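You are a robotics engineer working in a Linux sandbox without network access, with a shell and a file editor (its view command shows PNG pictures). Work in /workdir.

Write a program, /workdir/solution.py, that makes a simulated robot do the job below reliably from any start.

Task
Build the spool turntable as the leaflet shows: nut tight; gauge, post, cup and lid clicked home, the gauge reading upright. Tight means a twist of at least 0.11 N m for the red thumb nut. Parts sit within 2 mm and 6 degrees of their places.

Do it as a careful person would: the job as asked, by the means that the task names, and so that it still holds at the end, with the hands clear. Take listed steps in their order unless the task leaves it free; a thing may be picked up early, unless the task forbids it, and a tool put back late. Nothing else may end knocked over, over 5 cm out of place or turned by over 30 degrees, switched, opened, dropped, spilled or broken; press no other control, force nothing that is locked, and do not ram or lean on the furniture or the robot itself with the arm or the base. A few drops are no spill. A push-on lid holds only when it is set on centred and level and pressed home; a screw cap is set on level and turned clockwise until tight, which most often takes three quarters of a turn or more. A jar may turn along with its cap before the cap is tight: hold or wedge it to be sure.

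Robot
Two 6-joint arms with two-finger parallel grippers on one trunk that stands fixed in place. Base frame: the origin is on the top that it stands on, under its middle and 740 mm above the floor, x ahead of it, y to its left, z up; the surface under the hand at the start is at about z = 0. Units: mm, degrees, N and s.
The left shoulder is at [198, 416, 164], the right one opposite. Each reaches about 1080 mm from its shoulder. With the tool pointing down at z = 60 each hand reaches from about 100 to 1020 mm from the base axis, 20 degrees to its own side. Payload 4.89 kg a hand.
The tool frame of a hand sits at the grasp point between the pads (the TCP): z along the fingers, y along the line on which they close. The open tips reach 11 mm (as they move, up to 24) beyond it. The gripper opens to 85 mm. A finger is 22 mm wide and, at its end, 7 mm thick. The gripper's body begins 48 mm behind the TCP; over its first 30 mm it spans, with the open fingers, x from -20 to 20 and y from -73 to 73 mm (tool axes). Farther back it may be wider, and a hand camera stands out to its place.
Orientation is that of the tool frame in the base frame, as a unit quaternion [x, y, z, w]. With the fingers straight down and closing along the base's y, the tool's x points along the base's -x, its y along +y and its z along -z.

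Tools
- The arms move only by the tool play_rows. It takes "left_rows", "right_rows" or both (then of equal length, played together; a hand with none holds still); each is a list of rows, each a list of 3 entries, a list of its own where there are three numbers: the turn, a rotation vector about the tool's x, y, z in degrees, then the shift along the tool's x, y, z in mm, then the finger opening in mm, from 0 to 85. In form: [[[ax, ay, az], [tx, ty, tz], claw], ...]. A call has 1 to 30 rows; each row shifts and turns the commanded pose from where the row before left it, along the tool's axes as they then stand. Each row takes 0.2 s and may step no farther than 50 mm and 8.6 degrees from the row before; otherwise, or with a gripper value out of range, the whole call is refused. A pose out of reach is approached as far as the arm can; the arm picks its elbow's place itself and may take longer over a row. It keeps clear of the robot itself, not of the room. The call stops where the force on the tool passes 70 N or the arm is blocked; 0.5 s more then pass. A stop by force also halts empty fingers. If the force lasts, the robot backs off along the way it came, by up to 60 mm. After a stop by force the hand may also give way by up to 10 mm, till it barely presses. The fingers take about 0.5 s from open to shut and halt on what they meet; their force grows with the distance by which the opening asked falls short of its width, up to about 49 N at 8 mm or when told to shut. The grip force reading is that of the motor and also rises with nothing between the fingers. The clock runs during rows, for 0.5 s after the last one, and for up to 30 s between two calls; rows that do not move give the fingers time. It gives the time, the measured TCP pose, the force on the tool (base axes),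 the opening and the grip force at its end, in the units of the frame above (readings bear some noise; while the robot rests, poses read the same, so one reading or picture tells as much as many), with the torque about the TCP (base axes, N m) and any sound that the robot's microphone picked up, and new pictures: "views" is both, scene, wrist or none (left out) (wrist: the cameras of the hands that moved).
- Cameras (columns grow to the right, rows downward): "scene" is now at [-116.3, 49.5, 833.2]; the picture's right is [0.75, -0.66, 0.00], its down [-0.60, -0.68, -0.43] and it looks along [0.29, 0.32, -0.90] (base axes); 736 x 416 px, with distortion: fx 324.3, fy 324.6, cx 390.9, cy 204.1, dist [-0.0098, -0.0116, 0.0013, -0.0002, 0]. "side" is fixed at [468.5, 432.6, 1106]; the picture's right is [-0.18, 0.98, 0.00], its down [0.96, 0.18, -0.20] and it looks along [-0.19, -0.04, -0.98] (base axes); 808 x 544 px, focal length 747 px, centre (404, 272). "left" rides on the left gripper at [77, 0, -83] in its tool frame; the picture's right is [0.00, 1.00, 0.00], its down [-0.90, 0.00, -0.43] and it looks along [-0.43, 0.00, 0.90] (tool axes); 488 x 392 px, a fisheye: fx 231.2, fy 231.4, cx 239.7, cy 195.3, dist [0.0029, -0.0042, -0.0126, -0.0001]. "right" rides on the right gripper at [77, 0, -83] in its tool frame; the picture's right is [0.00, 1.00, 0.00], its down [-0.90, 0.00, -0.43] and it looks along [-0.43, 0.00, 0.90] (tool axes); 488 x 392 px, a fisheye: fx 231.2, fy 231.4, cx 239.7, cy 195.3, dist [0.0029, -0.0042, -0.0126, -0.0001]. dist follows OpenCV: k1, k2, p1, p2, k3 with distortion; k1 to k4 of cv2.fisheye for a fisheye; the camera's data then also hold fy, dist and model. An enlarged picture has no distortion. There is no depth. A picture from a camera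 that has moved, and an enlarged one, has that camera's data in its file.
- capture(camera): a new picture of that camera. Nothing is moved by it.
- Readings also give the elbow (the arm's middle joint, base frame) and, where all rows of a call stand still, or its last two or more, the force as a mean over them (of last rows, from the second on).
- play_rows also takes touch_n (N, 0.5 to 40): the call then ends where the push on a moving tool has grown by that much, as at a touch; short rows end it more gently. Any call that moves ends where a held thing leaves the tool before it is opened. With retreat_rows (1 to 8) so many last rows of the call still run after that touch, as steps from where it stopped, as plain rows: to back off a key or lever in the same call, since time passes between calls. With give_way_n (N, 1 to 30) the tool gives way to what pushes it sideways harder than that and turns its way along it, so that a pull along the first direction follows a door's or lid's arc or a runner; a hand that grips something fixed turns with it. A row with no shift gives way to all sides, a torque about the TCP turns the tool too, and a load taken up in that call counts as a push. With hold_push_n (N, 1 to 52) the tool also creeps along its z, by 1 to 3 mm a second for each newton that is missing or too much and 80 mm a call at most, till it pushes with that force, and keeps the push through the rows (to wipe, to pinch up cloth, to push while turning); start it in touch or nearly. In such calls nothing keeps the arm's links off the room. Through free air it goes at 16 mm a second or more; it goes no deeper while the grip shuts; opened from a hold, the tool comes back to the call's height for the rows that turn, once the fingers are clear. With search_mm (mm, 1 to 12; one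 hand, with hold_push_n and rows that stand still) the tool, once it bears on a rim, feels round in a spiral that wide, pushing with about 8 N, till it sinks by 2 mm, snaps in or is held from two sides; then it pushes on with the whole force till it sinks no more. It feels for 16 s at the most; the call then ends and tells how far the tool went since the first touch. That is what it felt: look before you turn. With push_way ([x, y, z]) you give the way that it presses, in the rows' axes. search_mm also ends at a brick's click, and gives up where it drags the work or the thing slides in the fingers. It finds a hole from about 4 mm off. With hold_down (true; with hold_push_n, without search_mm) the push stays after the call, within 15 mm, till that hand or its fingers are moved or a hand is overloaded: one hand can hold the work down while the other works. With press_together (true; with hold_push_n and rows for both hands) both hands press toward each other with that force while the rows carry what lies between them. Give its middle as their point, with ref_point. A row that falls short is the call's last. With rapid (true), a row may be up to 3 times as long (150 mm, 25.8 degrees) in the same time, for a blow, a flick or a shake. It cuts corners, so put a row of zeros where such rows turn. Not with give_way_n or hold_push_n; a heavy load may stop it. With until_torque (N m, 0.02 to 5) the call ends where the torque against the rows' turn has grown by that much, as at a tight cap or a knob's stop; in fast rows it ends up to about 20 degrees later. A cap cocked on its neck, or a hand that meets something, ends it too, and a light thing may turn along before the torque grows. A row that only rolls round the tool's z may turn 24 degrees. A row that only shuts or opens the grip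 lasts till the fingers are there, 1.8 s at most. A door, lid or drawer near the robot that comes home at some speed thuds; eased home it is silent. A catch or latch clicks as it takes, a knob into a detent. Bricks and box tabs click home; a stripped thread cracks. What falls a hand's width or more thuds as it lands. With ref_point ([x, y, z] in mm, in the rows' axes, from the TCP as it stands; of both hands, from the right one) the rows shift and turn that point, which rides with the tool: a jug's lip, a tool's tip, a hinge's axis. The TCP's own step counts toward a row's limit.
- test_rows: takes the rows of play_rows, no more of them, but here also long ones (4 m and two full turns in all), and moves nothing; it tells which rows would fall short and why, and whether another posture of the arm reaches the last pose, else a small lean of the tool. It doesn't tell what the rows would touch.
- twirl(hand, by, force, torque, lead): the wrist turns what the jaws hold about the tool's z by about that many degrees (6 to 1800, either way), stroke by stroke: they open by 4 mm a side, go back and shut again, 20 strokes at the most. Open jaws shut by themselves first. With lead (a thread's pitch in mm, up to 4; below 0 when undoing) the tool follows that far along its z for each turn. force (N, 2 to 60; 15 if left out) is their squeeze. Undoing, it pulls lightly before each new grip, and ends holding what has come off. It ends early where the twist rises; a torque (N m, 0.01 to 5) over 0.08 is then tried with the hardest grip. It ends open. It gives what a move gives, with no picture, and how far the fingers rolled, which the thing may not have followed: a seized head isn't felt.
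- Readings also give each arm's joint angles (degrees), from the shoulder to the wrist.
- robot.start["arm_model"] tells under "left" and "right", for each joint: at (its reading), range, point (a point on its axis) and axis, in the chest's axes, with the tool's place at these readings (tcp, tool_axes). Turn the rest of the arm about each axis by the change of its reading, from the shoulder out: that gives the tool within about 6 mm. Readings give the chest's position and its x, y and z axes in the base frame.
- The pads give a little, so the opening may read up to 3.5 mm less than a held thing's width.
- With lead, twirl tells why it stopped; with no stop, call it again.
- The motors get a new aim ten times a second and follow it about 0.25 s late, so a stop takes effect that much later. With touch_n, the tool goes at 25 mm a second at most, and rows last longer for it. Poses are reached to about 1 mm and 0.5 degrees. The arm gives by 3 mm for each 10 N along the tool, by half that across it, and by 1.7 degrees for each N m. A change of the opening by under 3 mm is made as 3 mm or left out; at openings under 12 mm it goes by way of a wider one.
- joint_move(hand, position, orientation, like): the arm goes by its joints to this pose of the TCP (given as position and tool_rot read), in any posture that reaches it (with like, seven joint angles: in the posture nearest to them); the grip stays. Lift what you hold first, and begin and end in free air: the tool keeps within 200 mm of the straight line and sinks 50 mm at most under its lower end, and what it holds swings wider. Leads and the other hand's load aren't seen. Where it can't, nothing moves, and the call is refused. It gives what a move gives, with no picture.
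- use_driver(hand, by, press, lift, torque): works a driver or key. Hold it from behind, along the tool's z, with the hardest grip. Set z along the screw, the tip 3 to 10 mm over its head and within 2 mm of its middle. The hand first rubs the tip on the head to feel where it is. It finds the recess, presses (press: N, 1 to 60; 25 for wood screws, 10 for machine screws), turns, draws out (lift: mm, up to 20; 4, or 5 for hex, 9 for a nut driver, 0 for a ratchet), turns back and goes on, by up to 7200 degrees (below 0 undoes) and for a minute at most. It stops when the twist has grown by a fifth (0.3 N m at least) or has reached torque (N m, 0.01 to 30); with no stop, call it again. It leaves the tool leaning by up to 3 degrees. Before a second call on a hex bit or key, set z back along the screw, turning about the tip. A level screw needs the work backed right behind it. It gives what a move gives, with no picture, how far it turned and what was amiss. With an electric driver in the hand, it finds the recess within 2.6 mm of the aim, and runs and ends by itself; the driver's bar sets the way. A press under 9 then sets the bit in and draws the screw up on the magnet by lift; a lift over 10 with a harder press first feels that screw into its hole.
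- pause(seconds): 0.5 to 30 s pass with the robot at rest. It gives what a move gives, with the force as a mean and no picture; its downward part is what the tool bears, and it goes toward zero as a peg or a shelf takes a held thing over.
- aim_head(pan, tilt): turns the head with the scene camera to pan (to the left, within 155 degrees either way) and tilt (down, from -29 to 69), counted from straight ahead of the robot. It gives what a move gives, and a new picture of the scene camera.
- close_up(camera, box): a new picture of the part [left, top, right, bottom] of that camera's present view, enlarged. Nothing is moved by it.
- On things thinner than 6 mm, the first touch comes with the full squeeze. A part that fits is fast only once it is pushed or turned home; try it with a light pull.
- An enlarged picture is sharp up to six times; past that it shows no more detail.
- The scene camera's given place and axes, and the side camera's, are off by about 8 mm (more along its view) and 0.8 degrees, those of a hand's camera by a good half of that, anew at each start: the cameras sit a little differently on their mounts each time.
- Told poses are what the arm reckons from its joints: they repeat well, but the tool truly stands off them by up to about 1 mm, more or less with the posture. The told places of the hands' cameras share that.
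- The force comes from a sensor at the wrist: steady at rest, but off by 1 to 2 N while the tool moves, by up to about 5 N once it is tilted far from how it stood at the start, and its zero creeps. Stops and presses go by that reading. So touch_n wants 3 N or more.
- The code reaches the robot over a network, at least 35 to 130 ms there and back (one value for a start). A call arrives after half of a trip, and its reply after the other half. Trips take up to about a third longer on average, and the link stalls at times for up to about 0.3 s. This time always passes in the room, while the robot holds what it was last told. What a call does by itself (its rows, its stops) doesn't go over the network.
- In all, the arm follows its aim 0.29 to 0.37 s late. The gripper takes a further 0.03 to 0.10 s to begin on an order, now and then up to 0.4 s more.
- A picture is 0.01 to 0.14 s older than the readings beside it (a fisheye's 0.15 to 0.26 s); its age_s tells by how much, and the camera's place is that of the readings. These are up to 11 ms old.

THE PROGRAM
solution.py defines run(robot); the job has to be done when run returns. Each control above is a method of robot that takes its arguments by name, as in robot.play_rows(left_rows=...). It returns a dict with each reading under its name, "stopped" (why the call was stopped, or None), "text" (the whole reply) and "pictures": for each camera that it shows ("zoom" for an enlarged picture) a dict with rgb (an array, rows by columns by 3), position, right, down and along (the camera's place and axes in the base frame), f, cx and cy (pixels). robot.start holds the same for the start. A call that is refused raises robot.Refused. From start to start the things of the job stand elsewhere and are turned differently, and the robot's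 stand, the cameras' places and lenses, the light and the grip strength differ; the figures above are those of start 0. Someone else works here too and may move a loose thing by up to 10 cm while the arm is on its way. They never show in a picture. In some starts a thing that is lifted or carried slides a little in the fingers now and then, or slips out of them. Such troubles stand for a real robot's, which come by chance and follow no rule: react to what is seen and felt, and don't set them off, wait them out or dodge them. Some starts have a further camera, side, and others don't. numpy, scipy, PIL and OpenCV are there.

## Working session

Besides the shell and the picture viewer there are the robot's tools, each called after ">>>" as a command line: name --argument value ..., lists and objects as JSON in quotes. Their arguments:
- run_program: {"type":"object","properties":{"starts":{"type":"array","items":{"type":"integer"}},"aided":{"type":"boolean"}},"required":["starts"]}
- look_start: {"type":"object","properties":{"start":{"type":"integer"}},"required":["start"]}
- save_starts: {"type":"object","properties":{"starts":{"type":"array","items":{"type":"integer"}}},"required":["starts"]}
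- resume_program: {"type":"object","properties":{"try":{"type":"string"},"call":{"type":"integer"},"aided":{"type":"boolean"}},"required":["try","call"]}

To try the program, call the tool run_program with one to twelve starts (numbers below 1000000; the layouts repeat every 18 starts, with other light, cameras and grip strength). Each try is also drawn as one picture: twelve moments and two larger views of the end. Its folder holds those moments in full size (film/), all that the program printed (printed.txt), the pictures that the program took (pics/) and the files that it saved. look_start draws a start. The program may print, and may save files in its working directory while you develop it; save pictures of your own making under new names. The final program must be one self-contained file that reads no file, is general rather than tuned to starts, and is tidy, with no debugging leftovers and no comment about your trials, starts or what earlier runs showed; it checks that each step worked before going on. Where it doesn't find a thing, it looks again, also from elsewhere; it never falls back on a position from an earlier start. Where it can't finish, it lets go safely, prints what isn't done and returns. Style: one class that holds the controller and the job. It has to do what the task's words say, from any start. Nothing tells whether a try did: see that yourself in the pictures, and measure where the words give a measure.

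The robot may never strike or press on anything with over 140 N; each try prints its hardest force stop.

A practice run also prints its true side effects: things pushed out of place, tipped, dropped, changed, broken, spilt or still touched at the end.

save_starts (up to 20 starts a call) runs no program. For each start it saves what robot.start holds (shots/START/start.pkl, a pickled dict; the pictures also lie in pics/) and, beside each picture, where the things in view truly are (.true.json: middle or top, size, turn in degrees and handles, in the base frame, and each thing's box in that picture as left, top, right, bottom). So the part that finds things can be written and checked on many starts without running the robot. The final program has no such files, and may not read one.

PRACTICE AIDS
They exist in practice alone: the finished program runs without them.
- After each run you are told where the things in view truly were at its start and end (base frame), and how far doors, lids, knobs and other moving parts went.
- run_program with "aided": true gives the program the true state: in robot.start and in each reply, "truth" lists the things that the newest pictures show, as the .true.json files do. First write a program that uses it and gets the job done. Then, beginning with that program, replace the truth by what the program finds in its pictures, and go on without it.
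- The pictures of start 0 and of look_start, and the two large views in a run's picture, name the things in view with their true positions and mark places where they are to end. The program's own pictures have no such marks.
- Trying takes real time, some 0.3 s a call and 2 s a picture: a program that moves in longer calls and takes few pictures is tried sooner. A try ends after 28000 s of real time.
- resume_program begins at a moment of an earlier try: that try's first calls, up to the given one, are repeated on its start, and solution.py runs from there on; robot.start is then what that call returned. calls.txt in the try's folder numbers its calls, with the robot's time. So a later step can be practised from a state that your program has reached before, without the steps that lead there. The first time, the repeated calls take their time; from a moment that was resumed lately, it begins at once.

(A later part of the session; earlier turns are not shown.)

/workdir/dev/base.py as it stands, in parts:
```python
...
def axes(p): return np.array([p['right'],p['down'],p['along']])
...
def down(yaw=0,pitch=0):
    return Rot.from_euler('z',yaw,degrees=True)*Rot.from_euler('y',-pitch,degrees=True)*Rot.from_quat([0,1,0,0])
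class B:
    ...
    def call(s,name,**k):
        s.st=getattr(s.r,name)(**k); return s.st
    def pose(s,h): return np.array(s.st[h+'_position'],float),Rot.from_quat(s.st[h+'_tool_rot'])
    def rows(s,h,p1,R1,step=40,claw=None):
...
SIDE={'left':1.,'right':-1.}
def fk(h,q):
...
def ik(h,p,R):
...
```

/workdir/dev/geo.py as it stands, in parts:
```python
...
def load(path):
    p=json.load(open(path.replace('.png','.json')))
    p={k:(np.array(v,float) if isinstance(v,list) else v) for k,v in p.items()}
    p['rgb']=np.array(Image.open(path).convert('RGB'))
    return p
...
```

View /tmp/a.png

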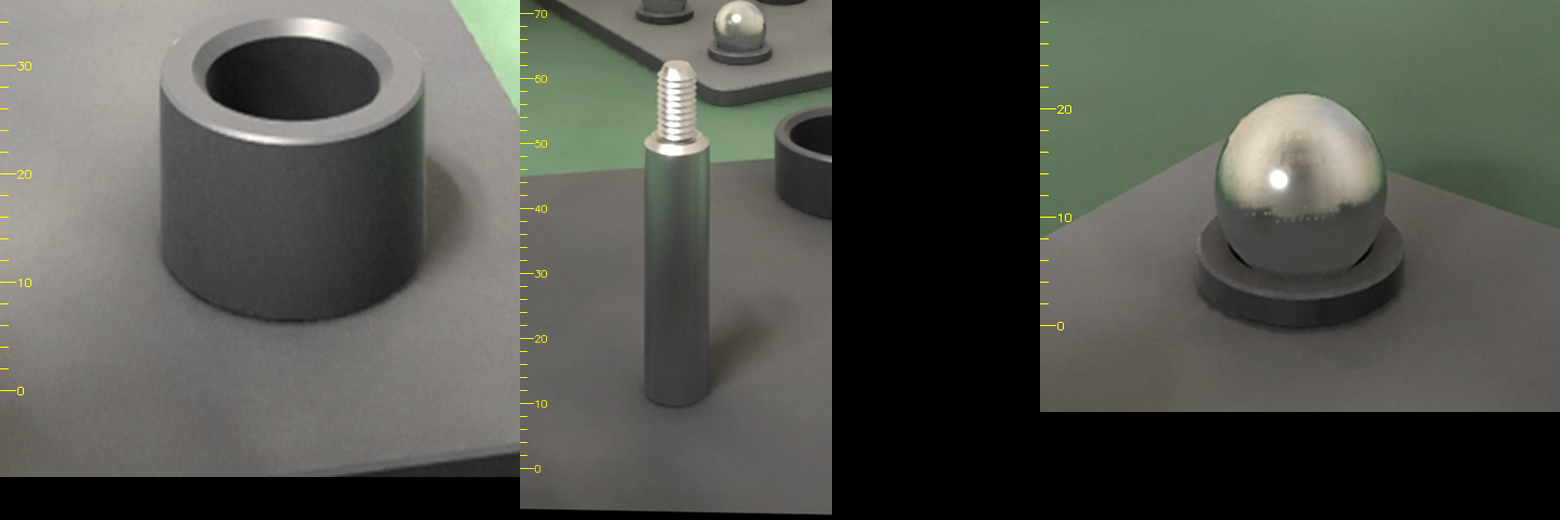

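```bash
cd /workdir; cat dev/base.py > solution.py; cat >> solution.py <<'E'
import pickle
NOM=Rot.from_euler('xyz',[-25.52,0,90],degrees=True)
def run(robot):
    b=B(robot); h='right'; rng=np.random.default_rng(0); out=[]
    pc,_=b.pose(h); Rc=Rot.from_matrix(axes(robot.start['pictures'][h]).T)*NOM.inv()
    def go(p,R,n,tag):
        nonlocal pc,Rc
        rv=(Rc.inv()*R).as_rotvec(degrees=True); rows=[]
        for i in range(n):
            Ri=Rc*Rot.from_rotvec(rv*i/n,degrees=True); rows.append([(rv/n).tolist(),Ri.inv().apply((p-pc)/n).tolist(),40])
        r=b.call('play_rows',right_rows=rows); p1=r['right_position']; r=b.call('pause',seconds=.5)
        pc,Rc=p,R; out.append((tag,p,R.as_quat(),p1,r['right_position'],r['right_tool_rot']))
    o=np.array([330,200,130.])
    go(o,down(60),10,'init')
    for k in range(8):
        p=o+rng.uniform(-30,30,3); R=down(60+rng.uniform(-10,10))
        go(p,R,4,'far'); go(p-[0,0,20],R,2,'down20'); go(p-[0,0,25],R,5,'down5slow'); go(p-[0,0,30],R,1,'down5')
        go(p-[0,0,30]+[.7,0,0],R,1,'x.7'); go(p-[0,0,30]+[1.4,0,0],R,1,'x.7');go(p-[0,0,30]+[2.1,0,0],R,1,'x.7'); go(p-[0,0,30]+[10,0,0],R,1,'x8'); go(p-[0,0,30],R,1,'back')
    pickle.dump(out,open('moves.pkl','wb'))
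E
```

```text
(no output)
```

>>> run_program --starts '[1]'

```text
start 1: the program ran to its end; ended at 157 s after 146 calls; force stops 0; side effects: none; picture: runs/014_start1/film.png
truly, at the start (base frame, mm): turntable base middle [258.0, 436.0, 31.0], turned -102.0 degrees; race disc middle [188.0, 628.0, 7.0], turned -89.0 degrees; ball cage middle [173.0, 758.0, 7.0], turned -72.0 degrees; spool platter middle [143.0, 231.0, 10.0], turned -92.0 degrees; sample spool middle [463.0, 147.0, 22.0], turned -107.0 degrees; steel ball middle [282.0, 711.0, 13.0], turned -92.0 degrees; steel ball middle [280.0, 666.0, 13.0], turned -92.0 degrees; steel ball middle [278.0, 620.0, 13.0], turned -92.0 degrees; steel ball middle [328.0, 710.0, 13.0], turned -92.0 degrees; steel ball middle [326.0, 664.0, 13.0], turned -92.0 degrees; steel ball middle [324.0, 618.0, 13.0], turned -92.0 degrees; felt plug middle [357.0, 237.0, 9.0], turned -76.0 degrees; desiccant pod middle [281.0, 774.0, 20.0], turned -85.0 degrees; desiccant pod middle [454.0, 779.0, 20.0], turned -120.0 degrees; red thumb nut middle [73.0, 134.0, 7.0], turned -69.0 degrees; wiper post middle [305.0, 271.0, 24.0], turned -79.0 degrees
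truly, at the end (base frame, mm): turntable base middle [258.0, 436.0, 31.0], turned -102.0 degrees; race disc middle [188.0, 628.0, 7.0], turned -89.0 degrees; ball cage middle [173.0, 758.0, 7.0], turned -72.0 degrees; spool platter middle [143.0, 231.0, 10.0], turned -92.0 degrees; sample spool middle [463.0, 147.0, 22.0], turned -107.0 degrees; steel ball middle [282.0, 711.0, 13.0], turned -92.0 degrees; steel ball middle [280.0, 666.0, 13.0], turned -92.0 degrees; steel ball middle [278.0, 620.0, 13.0], turned -92.0 degrees; steel ball middle [328.0, 710.0, 13.0], turned -92.0 degrees; steel ball middle [326.0, 664.0, 13.0], turned -92.0 degrees; steel ball middle [324.0, 618.0, 13.0], turned -92.0 degrees; felt plug middle [357.0, 237.0, 9.0], turned -76.0 degrees; desiccant pod middle [281.0, 774.0, 20.0], turned -85.0 degrees; desiccant pod middle [454.0, 779.0, 20.0], turned -120.0 degrees; red thumb nut middle [73.0, 134.0, 7.0], turned -69.0 degrees; wiper post middle [305.0, 271.0, 24.0], turned -79.0 degrees
```

```bash
cd /workdir; d=$(ls -d runs/* | tail -1); python3 - $d <<'E'
import sys,pickle; sys.path.insert(0,'dev')
from base import *
np.set_printoptions(precision=2,suppress=True,linewidth=200,formatter={'float':lambda x:'%5.2f'%x})
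D=pickle.load(open(sys.argv[1]+'/moves.pkl','rb')); last=None; k=[0,1,3,4,5,6]
for tag,p,q,p1,p2,q2 in D[:46]:
    a=ik('right',p,Rot.from_quat(q))[0][2][k]; b=ik('right',p2,Rot.from_quat(q2))[0][2][k]
    print('%9s'%tag,p1-p,p2-p,'dq',(a-last if last is not None else a*0)[:4],'err',(b-a)); last=a
E
```

```text
     init [ 0.00 -0.10  0.10] [ 0.00 -0.20 -0.20] dq [ 0.00  0.00  0.00  0.00] err [-0.03  0.03 -0.04 -0.12 -0.05 -0.13]
      far [-0.02 -0.09 -0.26] [ 0.18  0.21  0.24] dq [-1.28  0.53  3.66  4.19] err [-0.02  0.05 -0.15 -0.20 -0.05 -0.26]
   down20 [ 0.28  0.41 -0.16] [ 0.18  0.21 -0.06] dq [ 0.00  1.35  1.17  2.52] err [-0.02  0.07 -0.13 -0.16 -0.05 -0.26]
down5slow [ 0.28  0.21 -0.26] [ 0.28  0.31 -0.16] dq [ 0.00  0.35  0.27  0.63] err [-0.02  0.09 -0.15 -0.16 -0.05 -0.26]
    down5 [ 0.38  0.51  0.34] [ 0.48  0.61  0.44] dq [ 0.00  0.36  0.26  0.62] err [-0.02  0.09 -0.25 -0.27 -0.05 -0.26]
      x.7 [-0.32  0.61  0.44] [-0.22  0.61  0.44] dq [-0.05  0.03 -0.06 -0.02] err [ 0.03  0.05 -0.19 -0.24 -0.05 -0.21]
      x.7 [ 0.68  0.21  0.24] [ 0.58  0.21  0.24] dq [-0.05  0.03 -0.06 -0.02] err [-0.05  0.06 -0.18 -0.22 -0.05 -0.29]
      x.7 [-0.12  0.21  0.24] [-0.12  0.21  0.24] dq [-0.05  0.03 -0.06 -0.02] err [-0.00  0.03 -0.12 -0.19 -0.05 -0.24]
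       x8 [ 0.08  0.11  0.14] [ 0.08  0.11  0.34] dq [-0.55  0.39 -0.65 -0.26] err [-0.02  0.02 -0.13 -0.21 -0.05 -0.26]
     back [ 0.08 -0.09  0.04] [ 0.28 -0.09 -0.06] dq [ 0.70 -0.49  0.83  0.33] err [-0.04  0.04 -0.09 -0.15 -0.05 -0.28]
      far [ 0.00  0.23  0.00] [ 0.00  0.23  0.00] dq [ 1.18  0.92 -12.03 -11.11] err [ 0.01  0.03 -0.05 -0.02  0.00  0.08]
   down20 [-0.10  0.13 -0.20] [-0.20  0.03 -0.20] dq [ 0.00  1.06  1.43  2.49] err [ 0.01  0.00  0.02  0.03  0.00  0.08]
down5slow [ 0.00  0.13  0.00] [ 0.00  0.13  0.10] dq [ 0.00  0.28  0.33  0.62] err [ 0.01  0.01 -0.03 -0.02  0.00  0.08]
    down5 [ 0.00  0.33 -0.10] [ 0.00  0.33  0.00] dq [ 0.00  0.29  0.33  0.61] err [ 0.02  0.04 -0.06 -0.03  0.00  0.08]
      x.7 [-0.70  0.33  0.00] [-0.70  0.33  0.00] dq [-0.05  0.04 -0.06 -0.02] err [ 0.06  0.00 -0.00 -0.00  0.00  0.13]
      x.7 [-0.10 -0.27  0.00] [-0.10 -0.27  0.10] dq [-0.05  0.04 -0.06 -0.02] err [-0.01 -0.04  0.05  0.01  0.00  0.06]
      x.7 [-0.80 -0.27  0.10] [-0.80 -0.27  0.10] dq [-0.05  0.04 -0.06 -0.02] err [ 0.04 -0.08  0.11  0.04  0.00  0.11]
       x8 [-0.30  0.33  0.00] [-0.30  0.23 -0.10] dq [-0.53  0.41 -0.70 -0.28] err [ 0.03  0.02 -0.01  0.00  0.00  0.10]
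     back [-0.10  0.03 -0.10] [-0.30  0.13 -0.20] dq [ 0.67 -0.52  0.88  0.35] err [ 0.03  0.01  0.01  0.02  0.00  0.10]
      far [-0.32 -0.20  0.05] [-0.32 -0.30 -0.15] dq [ 1.17 -2.93 -1.96 -4.88] err [ 0.03 -0.08  0.19  0.20  0.06 -0.23]
   down20 [-0.22 -0.50 -0.35] [-0.22 -0.50 -0.15] dq [ 0.00  1.01  1.52  2.52] err [ 0.01 -0.10  0.21  0.21  0.06 -0.24]
down5slow [-0.22 -0.30  0.15] [-0.22 -0.30  0.25] dq [ 0.00  0.27  0.36  0.62] err [ 0.02 -0.10  0.15  0.15  0.06 -0.23]
    down5 [ 0.18 -0.20  0.15] [ 0.08 -0.20  0.15] dq [ 0.00  0.28  0.35  0.62] err [ 0.01 -0.06  0.11  0.14  0.06 -0.25]
      x.7 [-0.22  0.50  0.15] [-0.22  0.50  0.05] dq [-0.05  0.03 -0.06 -0.02] err [ 0.06  0.01  0.01  0.11  0.06 -0.20]
      x.7 [-0.92  0.50  0.05] [-0.92  0.50  0.05] dq [-0.05  0.03 -0.06 -0.02] err [ 0.11 -0.03  0.06  0.13  0.06 -0.15]
      x.7 [ 0.08  0.10  0.15] [ 0.08  0.10  0.05] dq [-0.05  0.03 -0.06 -0.02] err [ 0.02 -0.02  0.06  0.13  0.06 -0.24]
       x8 [-0.52 -0.60  0.15] [ 0.08  0.20 -0.05] dq [-0.54  0.40 -0.66 -0.26] err [ 0.02 -0.01  0.05  0.14  0.06 -0.23]
     back [-0.02  0.40 -0.05] [ 0.18  0.30 -0.05] dq [ 0.69 -0.50  0.83  0.33] err [ 0.02  0.01  0.02  0.13  0.06 -0.23]
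      far [-0.44 -0.32 -0.38] [-0.64 -0.02 -0.68] dq [-4.03 -6.60  6.48 -0.11] err [-0.02 -0.10  0.32  0.42 -0.16 -0.25]
   down20 [-0.64 -0.12 -0.38] [-0.54 -0.02 -0.08] dq [ 0.00  1.15  1.46  2.61] err [-0.02 -0.12  0.26  0.34 -0.16 -0.25]
down5slow [-0.44  0.18 -0.18] [-0.44  0.18 -0.08] dq [ 0.00  0.31  0.34  0.65] err [-0.02 -0.10  0.22  0.33 -0.16 -0.25]
    down5 [-0.44  0.08 -0.58] [-0.44  0.08 -0.48] dq [ 0.00  0.31  0.33  0.65] err [-0.01 -0.11  0.35  0.54 -0.11 -0.24]
      x.7 [ 0.46  0.08 -0.48] [ 0.46  0.08 -0.38] dq [-0.05  0.04 -0.06 -0.02] err [-0.09 -0.04  0.18  0.34 -0.16 -0.32]
      x.7 [-0.24  0.08 -0.38] [-0.24  0.08 -0.38] dq [-0.05  0.04 -0.06 -0.02] err [-0.04 -0.08  0.24  0.37 -0.16 -0.27]
      x.7 [ 0.36 -0.12 -0.38] [ 0.36 -0.02 -0.28] dq [-0.05  0.04 -0.06 -0.02] err [-0.09 -0.06  0.20  0.34 -0.16 -0.32]
       x8 [-0.54  0.18 -0.48] [-0.64  0.28 -0.28] dq [-0.55  0.43 -0.68 -0.25] err [ 0.00 -0.08  0.23  0.35 -0.16 -0.23]
     back [-0.14 -0.22 -0.18] [-0.14 -0.22 -0.18] dq [ 0.69 -0.55  0.86  0.32] err [-0.06 -0.12  0.27  0.36 -0.16 -0.29]
      far [-0.09  0.31 -0.08] [ 0.11  0.31 -0.08] dq [ 1.57  3.15 -5.72 -2.57] err [ 0.00 -0.06  0.19  0.38 -0.01  0.05]
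   down20 [ 0.31  0.31 -0.58] [ 0.31  0.31 -0.18] dq [ 0.00  1.21  1.28  2.50] err [-0.01 -0.04  0.17  0.39 -0.01  0.04]
down5slow [ 0.31  0.31  0.52] [ 0.31  0.31  0.52] dq [ 0.00  0.32  0.30  0.62] err [-0.01 -0.08  0.13  0.30 -0.01  0.04]
    down5 [ 0.41  0.51  0.42] [ 0.31  0.41  0.42] dq [ 0.00  0.32  0.29  0.62] err [-0.00 -0.07  0.12  0.31 -0.01  0.04]
      x.7 [-0.39  0.41  0.42] [-0.39  0.41  0.42] dq [-0.05  0.04 -0.06 -0.02] err [ 0.04 -0.10  0.18  0.33 -0.01  0.09]
      x.7 [ 0.41  0.11  0.52] [ 0.31  0.21  0.52] dq [-0.05  0.04 -0.06 -0.02] err [-0.01 -0.09  0.15  0.31 -0.01  0.03]
      x.7 [-0.39  0.21  0.52] [-0.39  0.21  0.52] dq [-0.05  0.04 -0.06 -0.02] err [ 0.03 -0.13  0.21  0.33 -0.01  0.08]
       x8 [ 0.21  0.41  0.22] [ 0.11  0.31  0.22] dq [-0.54  0.41 -0.69 -0.28] err [-0.01 -0.04  0.07  0.19 -0.06  0.03]
     back [ 0.11  0.41  0.12] [ 0.31  0.41  0.12] dq [ 0.68 -0.52  0.87  0.35] err [-0.02 -0.01  0.04  0.18 -0.06  0.02]
```

```bash
cd /workdir
python3 - <<'E'
import sys,json,re; sys.path.insert(0,'/workdir/dev')
from base import *
from scipy.optimize import least_squares
np.set_printoptions(precision=1,suppress=True,linewidth=200)
for r in ('002_start0/pics/002','004_start0/pics/013','004_start0/pics/014','004_start0/pics/015','004_start0/pics/016'):
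    try: print(json.load(open(f'/workdir/runs/{r}_scene.json'))['position'])
    except Exception as e: pass
def seg(P,a,b):
    t=np.clip((P-a)@(b-a)/((b-a)@(b-a)),0,1); return np.linalg.norm(P-a-t[...,None]*(b-a),axis=-1)
def feats(h,p,R):
    s=[q for bk,f,q in ik(h,p,R) if not bk and f==1]
    if not s: return None
    q=s[0]; _,M,L=fk(h,q); o=np.array([60,420*SIDE[h],164.]); n=L['n']; t=np.linspace(0,1,12)[:,None]
    G=p-M[:,2]*(50+t*190); C=p+M@[77,0,-83]
    up=o+138*n+t*(L['el']-o-138*n); fo=L['el']+7*n+t*(L['w1']-L['el']); w1=L['w1']+t*134*n
    mast=lambda X:np.hypot(X[:,0],X[:,1]).min()
    return np.array([q[1],q[3],seg(w1,o,o+200*n).min(),seg(G,o,o+200*n).min(),seg(C,o,o+200*n),seg(G,o,o-[0,0,164]).min(),seg(C,o,o-[0,0,164]),mast(up),mast(L['el']+t*200*n),mast(fo),L['el'][2]])
e=np.array([np.cos(np.radians(40)),np.sin(np.radians(40)),0])
print('q2 q4 w1-sh grip-sh cam-sh grip-col cam-col up-mast el-mast fo-mast elz')
for flip,z,yaw,pitch,t in json.load(open('/workdir/runs/006_start0/reach.json')):
    m=re.search(r'row 3: (.*?); short by ([\d.]+)',t)
    if flip==1 and m and 'body' in m[1] and yaw in(-90,-60,-30,0,30,60,150) and pitch in (-30,-15,0): print(z,yaw,pitch,80+float(m[2]),feats('left',np.array([60,420,z])+e*(80+float(m[2])),down(40+yaw,pitch)))
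for x,y,pitch,t in json.load(open('/workdir/runs/007_start0/reach.json')):
    m=re.search(r'row 2: (.*?); short by ([\d.]+)',t)
    if m and 'body' in m[1] and x==190:
        d=np.array([150,-80,50.]); p=np.array([x,y,50])+d/np.linalg.norm(d)*float(m[2]); print(p,pitch,feats('right',p,down(np.degrees(np.arctan2(y+420,x-60)),pitch)))
E
```

```text
[-79.7, 37.5, 859.5]
[-240.4, 46.6, 867.4]
[-160.0, 93.0, 867.6]
[-159.8, -93.1, 867.6]
[-240.5, -46.7, 867.6]
q2 q4 w1-sh grip-sh cam-sh grip-col cam-col up-mast el-mast fo-mast elz
20 -90 -30 241.0 [ -2.1 159.7 147.9 236.  244.6 242.3 242.3 354.6 322.  407.7 588.7]
20 -90 -15 255.0 [-10.2 159.3 150.4 232.1 263.1 255.3 260.4 357.3 309.2 353.9 582.3]
20 -90 0 255.0 [-17.2 159.  152.6 217.1 264.5 255.  266.4 301.6 292.2 299.9 570.1]
20 -60 -30 177.0 [-12.2 159.  152.3 202.7 169.2 190.7 165.8 348.8 262.6 349.3 579.4]
20 -60 -15 220.0 [-15.6 159.  152.5 214.7 202.7 226.7 198.9 321.8 277.2 318.3 573.3]
20 -60 0 255.0 [-17.2 159.  152.6 217.1 227.6 255.  226.5 301.6 292.2 299.9 570.1]
20 -30 -30 133.0 [-19.2 159.2 150.9 168.9 114.4 155.2 111.9 300.4 250.3 296.6 565.3]
20 -30 -15 192.0 [-20.8 159.1 152.  193.1 150.  203.3 148.6 282.8 256.2 279.9 561.3]
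20 -30 0 255.0 [-17.2 159.  152.6 217.1 190.5 255.  192.2 301.6 292.2 299.9 570.1]
20 0 -30 121.0 [-21.6 158.5 155.8 153.3  86.6 146.   95.8 270.4 263.5 268.9 559.2]
20 0 -15 179.0 [-24.3 159.  152.1 176.9 113.8 191.9 126.1 252.1 244.8 250.5 551.2]
20 0 0 255.0 [-17.2 159.  152.6 217.1 163.3 255.  178.  301.6 292.2 299.9 570.1]
20 30 -30 157.0 [-15.3 154.2 185.4 170.8  96.5 179.1 135.8 312.3 312.3 312.6 574. ]
20 30 -15 197.0 [-21.6 157.1 165.1 184.7 109.9 208.3 153.5 268.2 267.4 267.8 559.2]
20 30 0 255.0 [-17.2 159.  152.6 217.1 152.7 255.  192.2 301.6 292.2 299.9 570.1]
20 60 -30 192.0 [-14.3 153.5 190.3 174.3  99.4 205.6 180.7 321.6 321.6 323.3 575.9]
20 60 -15 214.0 [-22.  157.5 163.  183.3 110.2 220.8 193.1 265.1 265.1 265.7 557.9]
20 60 0 255.0 [-17.2 159.  152.6 217.1 161.1 255.  226.5 301.6 292.2 299.9 570.1]
20 150 -30 371.0 [  3.8 159.7 147.5 245.7 293.8 281.1 393.  443.7 452.4 452.4 588.1]
20 150 -15 314.0 [ -9.6 159.6 148.4 232.7 275.2 274.7 360.8 353.6 352.3 353.1 583. ]
20 150 0 255.0 [-17.2 159.  152.6 217.1 260.7 255.  324.  301.6 292.2 299.9 570.1]
80 -90 -30 201.0 [-29.9 158.9 153.  197.2 204.3 202.5 204.3 285.8 136.5 282.3 532.3]
80 -90 -15 205.0 [-41.4 158.6 155.5 181.3 210.6 205.4 212.3 187.5 117.3 182.1 482.9]
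80 -90 0 192.0 [-53.9 157.5 162.4 137.5 191.2 192.  206.9  82.3  82.3  84.1 414.3]
80 -60 -30 141.0 [-36.9 156.5 169.3 153.8 132.9 155.  132.9 251.8 104.8 246.3 503.8]
80 -60 -15 168.0 [-46.6 157.5 162.4 153.8 148.5 174.8 149.6 155.8  97.7 150.4 455.8]
80 -60 0 209.0 [-46.3 156.5 169.1 160.4 173.6 209.  183.1 117.4 116.6 116.8 457.4]
80 -30 -30 129.0 [-33.2 153.  193.4 144.  108.6 151.2 111.1 227.8 158.5 222.8 519.5]
80 -30 -15 167.0 [-41.1 154.7 181.9 156.5 120.  178.3 125.1 164.5 133.7 160.6 484.1]
80 -30 0 208.0 [-46.8 156.6 168.7 159.1 132.9 208.  146.5 115.2 114.6 114.6 455.1]
80 0 -30 130.0 [-30.7 150.7 209.  137.2  92.5 155.  108.1 213.2 201.1 211.  529.3]
80 0 -15 159.0 [-42.3 153.8 187.9 141.5  86.  171.9 107.3 141.2 136.9 139.7 478.4]
80 0 0 195.0 [-52.5 157.4 163.4 141.7  85.7 195.  118.   87.7  87.7  88.9 422.7]
80 30 -30 150.0 [-27.9 148.8 222.3 138.   87.3 172.1 131.5 225.9 225.9 226.6 539.7]
80 30 -15 192.0 [-34.  150.8 208.1 163.9  96.5 203.3 149.4 187.2 186.7 186.8 516.5]
80 30 0 226.0 [-39.8 155.3 178.  182.  105.5 226.  163.9 155.8 150.5 154.2 490.7]
80 60 -30 186.0 [-26.3 148.  227.6 142.6  90.7 199.7 176.8 242.  242.  244.5 544.8]
80 60 -15 209.0 [-34.5 151.1 206.6 162.6  96.2 215.8 188.9 184.9 184.9 186.1 514.3]
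80 60 0 221.0 [-41.6 155.7 175.2 175.7 104.7 221.  194.3 144.7 140.7 143.2 481.8]
80 150 -30 338.0 [-25.7 159.  152.2 213.5 243.8 270.8 361.  242.1 242.1 243.6 547. ]
80 150 -15 258.0 [-45.8 158.5 155.5 164.  185.1 233.1 305.4 128.2 128.2 131.3 460.2]
80 150 0 208.0 [-46.8 156.6 168.7 159.1 185.4 208.  277.4 115.2 114.6 114.6 455.1]
[193.4 338.2  51.1] 0 [ 45.6  69.7 670.6 758.1 683.  769.8 692.8 211.5  70.2 193.1 461.1]
[212.  388.3  57.3] 0 [ 52.8  55.2 724.2 811.5 736.2 822.4 745.5 199.   35.3 193.2 420.7]
[212.  388.3  57.3] 12 [ 47.5  69.5 671.5 771.5 720.2 783.1 729.9 211.1  58.6 198.  451.4]
[212.  388.3  57.3] 25 [ 44.8  81.2 620.7 717.1 708.  729.5 717.6 220.   69.7 203.8 465.6]
[220.5 423.7  60.2] 0 [ 59.1  42.7 761.  848.4 773.1 858.9 781.9 189.5  10.5 191.6 382.3]
[220.5 423.7  60.2] 12 [ 52.3  59.8 708.5 808.5 757.  819.5 766.4 201.8  36.4 195.9 423.9]
[221.3 423.3  60.4] 25 [ 48.8  72.9 657.6 753.9 744.4 765.8 753.8 211.4  50.4 202.  444. ]
[236.6 445.2  65.5] 0 [ 64.3  31.7 786.  872.8 797.6 883.  806.1 186.5   9.8 195.  348.4]
[214.5 456.9  58.2] 12 [ 57.4  50.3 739.8 839.7 788.9 850.4 797.9 189.7  19.3 188.9 393.2]
[215.4 456.5  58.5] 25 [ 53.   65.  689.3 785.3 776.4 796.7 785.3 199.1  34.7 193.5 420. ]
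[263.6 460.7  74.5] 0 [ 71.2  16.6 808.5 894.  819.1 904.  827.3 188.4  35.1 205.8 301.1]
[228.9 479.2  63. ] 12 [ 61.6  41.1 765.1 865.1 813.7 875.4 822.5 186.3   2.2 191.1 365.8]
[268.7 508.   76.2] 12 [ 70.8  20.9 803.5 903.5 850.3 913.4 859.  188.6  34.  205.4 304. ]
[239.1 523.8  66.4] 25 [ 63.5  42.6 761.3 857.3 847.3 867.7 856.  186.3   6.7 193.8 353.3]
```

```bash
cd /workdir; ls; ls dev runs; cat dev/base.py
```

```text
dev
pics
runs
shots
solution.py
start0
dev:
base.py
dims.py
geo.py
meas.py
mont.py

runs:
002_start0
003_start0
004_start0
005_start0
006_start0
007_start0
009_start13
010_start0
010_start31
011_start0
012_start0
013_start0
014_start1
import numpy as np, cv2
from scipy.spatial.transform import Rotation as Rot
from PIL import Image
def axes(p): return np.array([p['right'],p['down'],p['along']])
def project(p,P):
    P=np.asarray(P,float); sh=P.shape[:-1]; c=(P.reshape(-1,3)-p['position'])@axes(p).T
    fy=p.get('fy',p['f']); m=p.get('model')
    if m=='fisheye':
        r=np.hypot(c[:,0],c[:,1]); t=np.arctan2(r,c[:,2]); k=p['dist']
        td=t*(1+k[0]*t**2+k[1]*t**4+k[2]*t**6+k[3]*t**8); s=td/np.maximum(r,1e-9)
        x,y=c[:,0]*s,c[:,1]*s
    else:
        x,y=c[:,0]/c[:,2],c[:,1]/c[:,2]
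    return np.stack([p['f']*x+p['cx'],fy*y+p['cy']],-1).reshape(sh+(2,))
def down(yaw=0,pitch=0):
    return Rot.from_euler('z',yaw,degrees=True)*Rot.from_euler('y',-pitch,degrees=True)*Rot.from_quat([0,1,0,0])
class B:
    def __init__(s,robot):
        s.r=robot; s.st=robot.start; s.claw={h:min(85,s.st[h+'_width']) for h in('left','right')}
    def call(s,name,**k):
        s.st=getattr(s.r,name)(**k); return s.st
    def pose(s,h): return np.array(s.st[h+'_position'],float),Rot.from_quat(s.st[h+'_tool_rot'])
    def rows(s,h,p1,R1,step=40,claw=None):
        p0,R0=s.pose(h); p1=np.array(p1,float); R1=R0 if R1 is None else R1
        rv=(R0.inv()*R1).as_rotvec(degrees=True)
        n=int(max(1,np.ceil(np.linalg.norm(p1-p0)/step),np.ceil(np.linalg.norm(rv)/8)))
        if claw is not None: s.claw[h]=claw
        out=[]
        for i in range(n):
            Ri=R0*Rot.from_rotvec(rv*i/n,degrees=True)
            out.append([(rv/n).tolist(),Ri.inv().apply((p1-p0)/n).tolist(),float(s.claw[h])])
        return out
    def go(s,h,p,R=None,step=40,claw=None,**k):
        rows=s.rows(h,p,R,step,claw)
        for i in range(0,len(rows),30):
            r=s.call('play_rows',**{h+'_rows':rows[i:i+30]},**k)
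            if r['stopped']: break
        if r["stopped"] or np.linalg.norm(np.array(r[h+"_position"])-p)>3: print("go",h,np.round(p,1),'->',r[h+'_position'],r[h+'_joint angles'],r[h+'_ft_force'],r['stopped'])
        return r
    def zoom(s,cam,P,half,pic=None):
        if pic is None: pic=s.r.capture(camera=cam)['pictures'][cam]
        u,v=project(pic,P)
        return s.r.close_up(camera=cam,box=[int(max(0,u-half)),int(max(0,v-half)),int(min(488,u+half)),int(min(392,v+half))])
SIDE={'left':1.,'right':-1.}
def fk(h,q):
    m=SIDE[h]; q1,q2,_,q4,q5,q6,q7=np.radians(q); th=-m*q1
    e=np.array([np.cos(th),np.sin(th),0]); n=m*np.array([np.sin(th),-np.cos(th),0]); z=np.array([0,0,1.])
    o=np.array([60,420*m,164.]); sh=o+138*n
    el=o+425*(np.sin(q2)*e+np.cos(q2)*z)
    w1=el+392*(np.sin(q2+q4)*e+np.cos(q2+q4)*z)
    ph=q5-q2-q4; u=np.cos(ph)*e+np.sin(ph)*z; v=-np.sin(ph)*e+np.cos(ph)*z
    W=w1+134*n+100*u
    d=-np.sin(q6)*v+np.cos(q6)*n
    x0=-u; x=Rot.from_rotvec(-m*d*q7).apply(x0)
    R=np.array([x,np.cross(d,x),d]).T
    return W+242*d,R,dict(el=el,w1=w1,W=W,n=n,e=e,u=u)
def ik(h,p,R):
    m=SIDE[h]; M=R.as_matrix(); d=M[:,2]; o=np.array([60,420*m,164.]); W=np.array(p,float)-242*d-o
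    r=np.hypot(W[0],W[1]); out=[]; z=np.array([0,0,1.])
    if r<134.5: return out
    for back in (0,1):
        a=np.arcsin(134/r); th=np.arctan2(W[1],W[0])+m*(np.pi-a if back else a)
        e=np.array([np.cos(th),np.sin(th),0]); n=m*np.array([np.sin(th),-np.cos(th),0])
        for flip in (1,-1):
            q6=flip*np.arccos(np.clip(d@n,-1,1)); v=-(d-np.cos(q6)*n)/np.sin(q6)
            ph=np.arctan2(-v@e,v@z); u=np.cos(ph)*e+np.sin(ph)*z
            w=W-100*u; s,hh=w@e,w[2]; c=(s*s+hh*hh-425**2-392**2)/(2*425*392)
            if abs(c)>1: continue
            q4=np.arccos(c); q2=np.arctan2(s,hh)-np.arctan2(392*np.sin(q4),425+392*c)
            q7=-m*np.arctan2(np.cross(-u,M[:,0])@d,-u@M[:,0])
            q=np.degrees([-m*th,q2,0,q4,ph+q2+q4,q6,q7]); q[0]=(q[0]+180)%360-180;q[1]=(q[1]+180)%360-180; q[4]=(q[4]+76)%360-76
            if abs(q[0])<170 and -95<q[1]<112 and 2<q[3]<164 and -66<q[4]<273 and abs(q[6])<175: out.append((back,flip,q))
    return out
```

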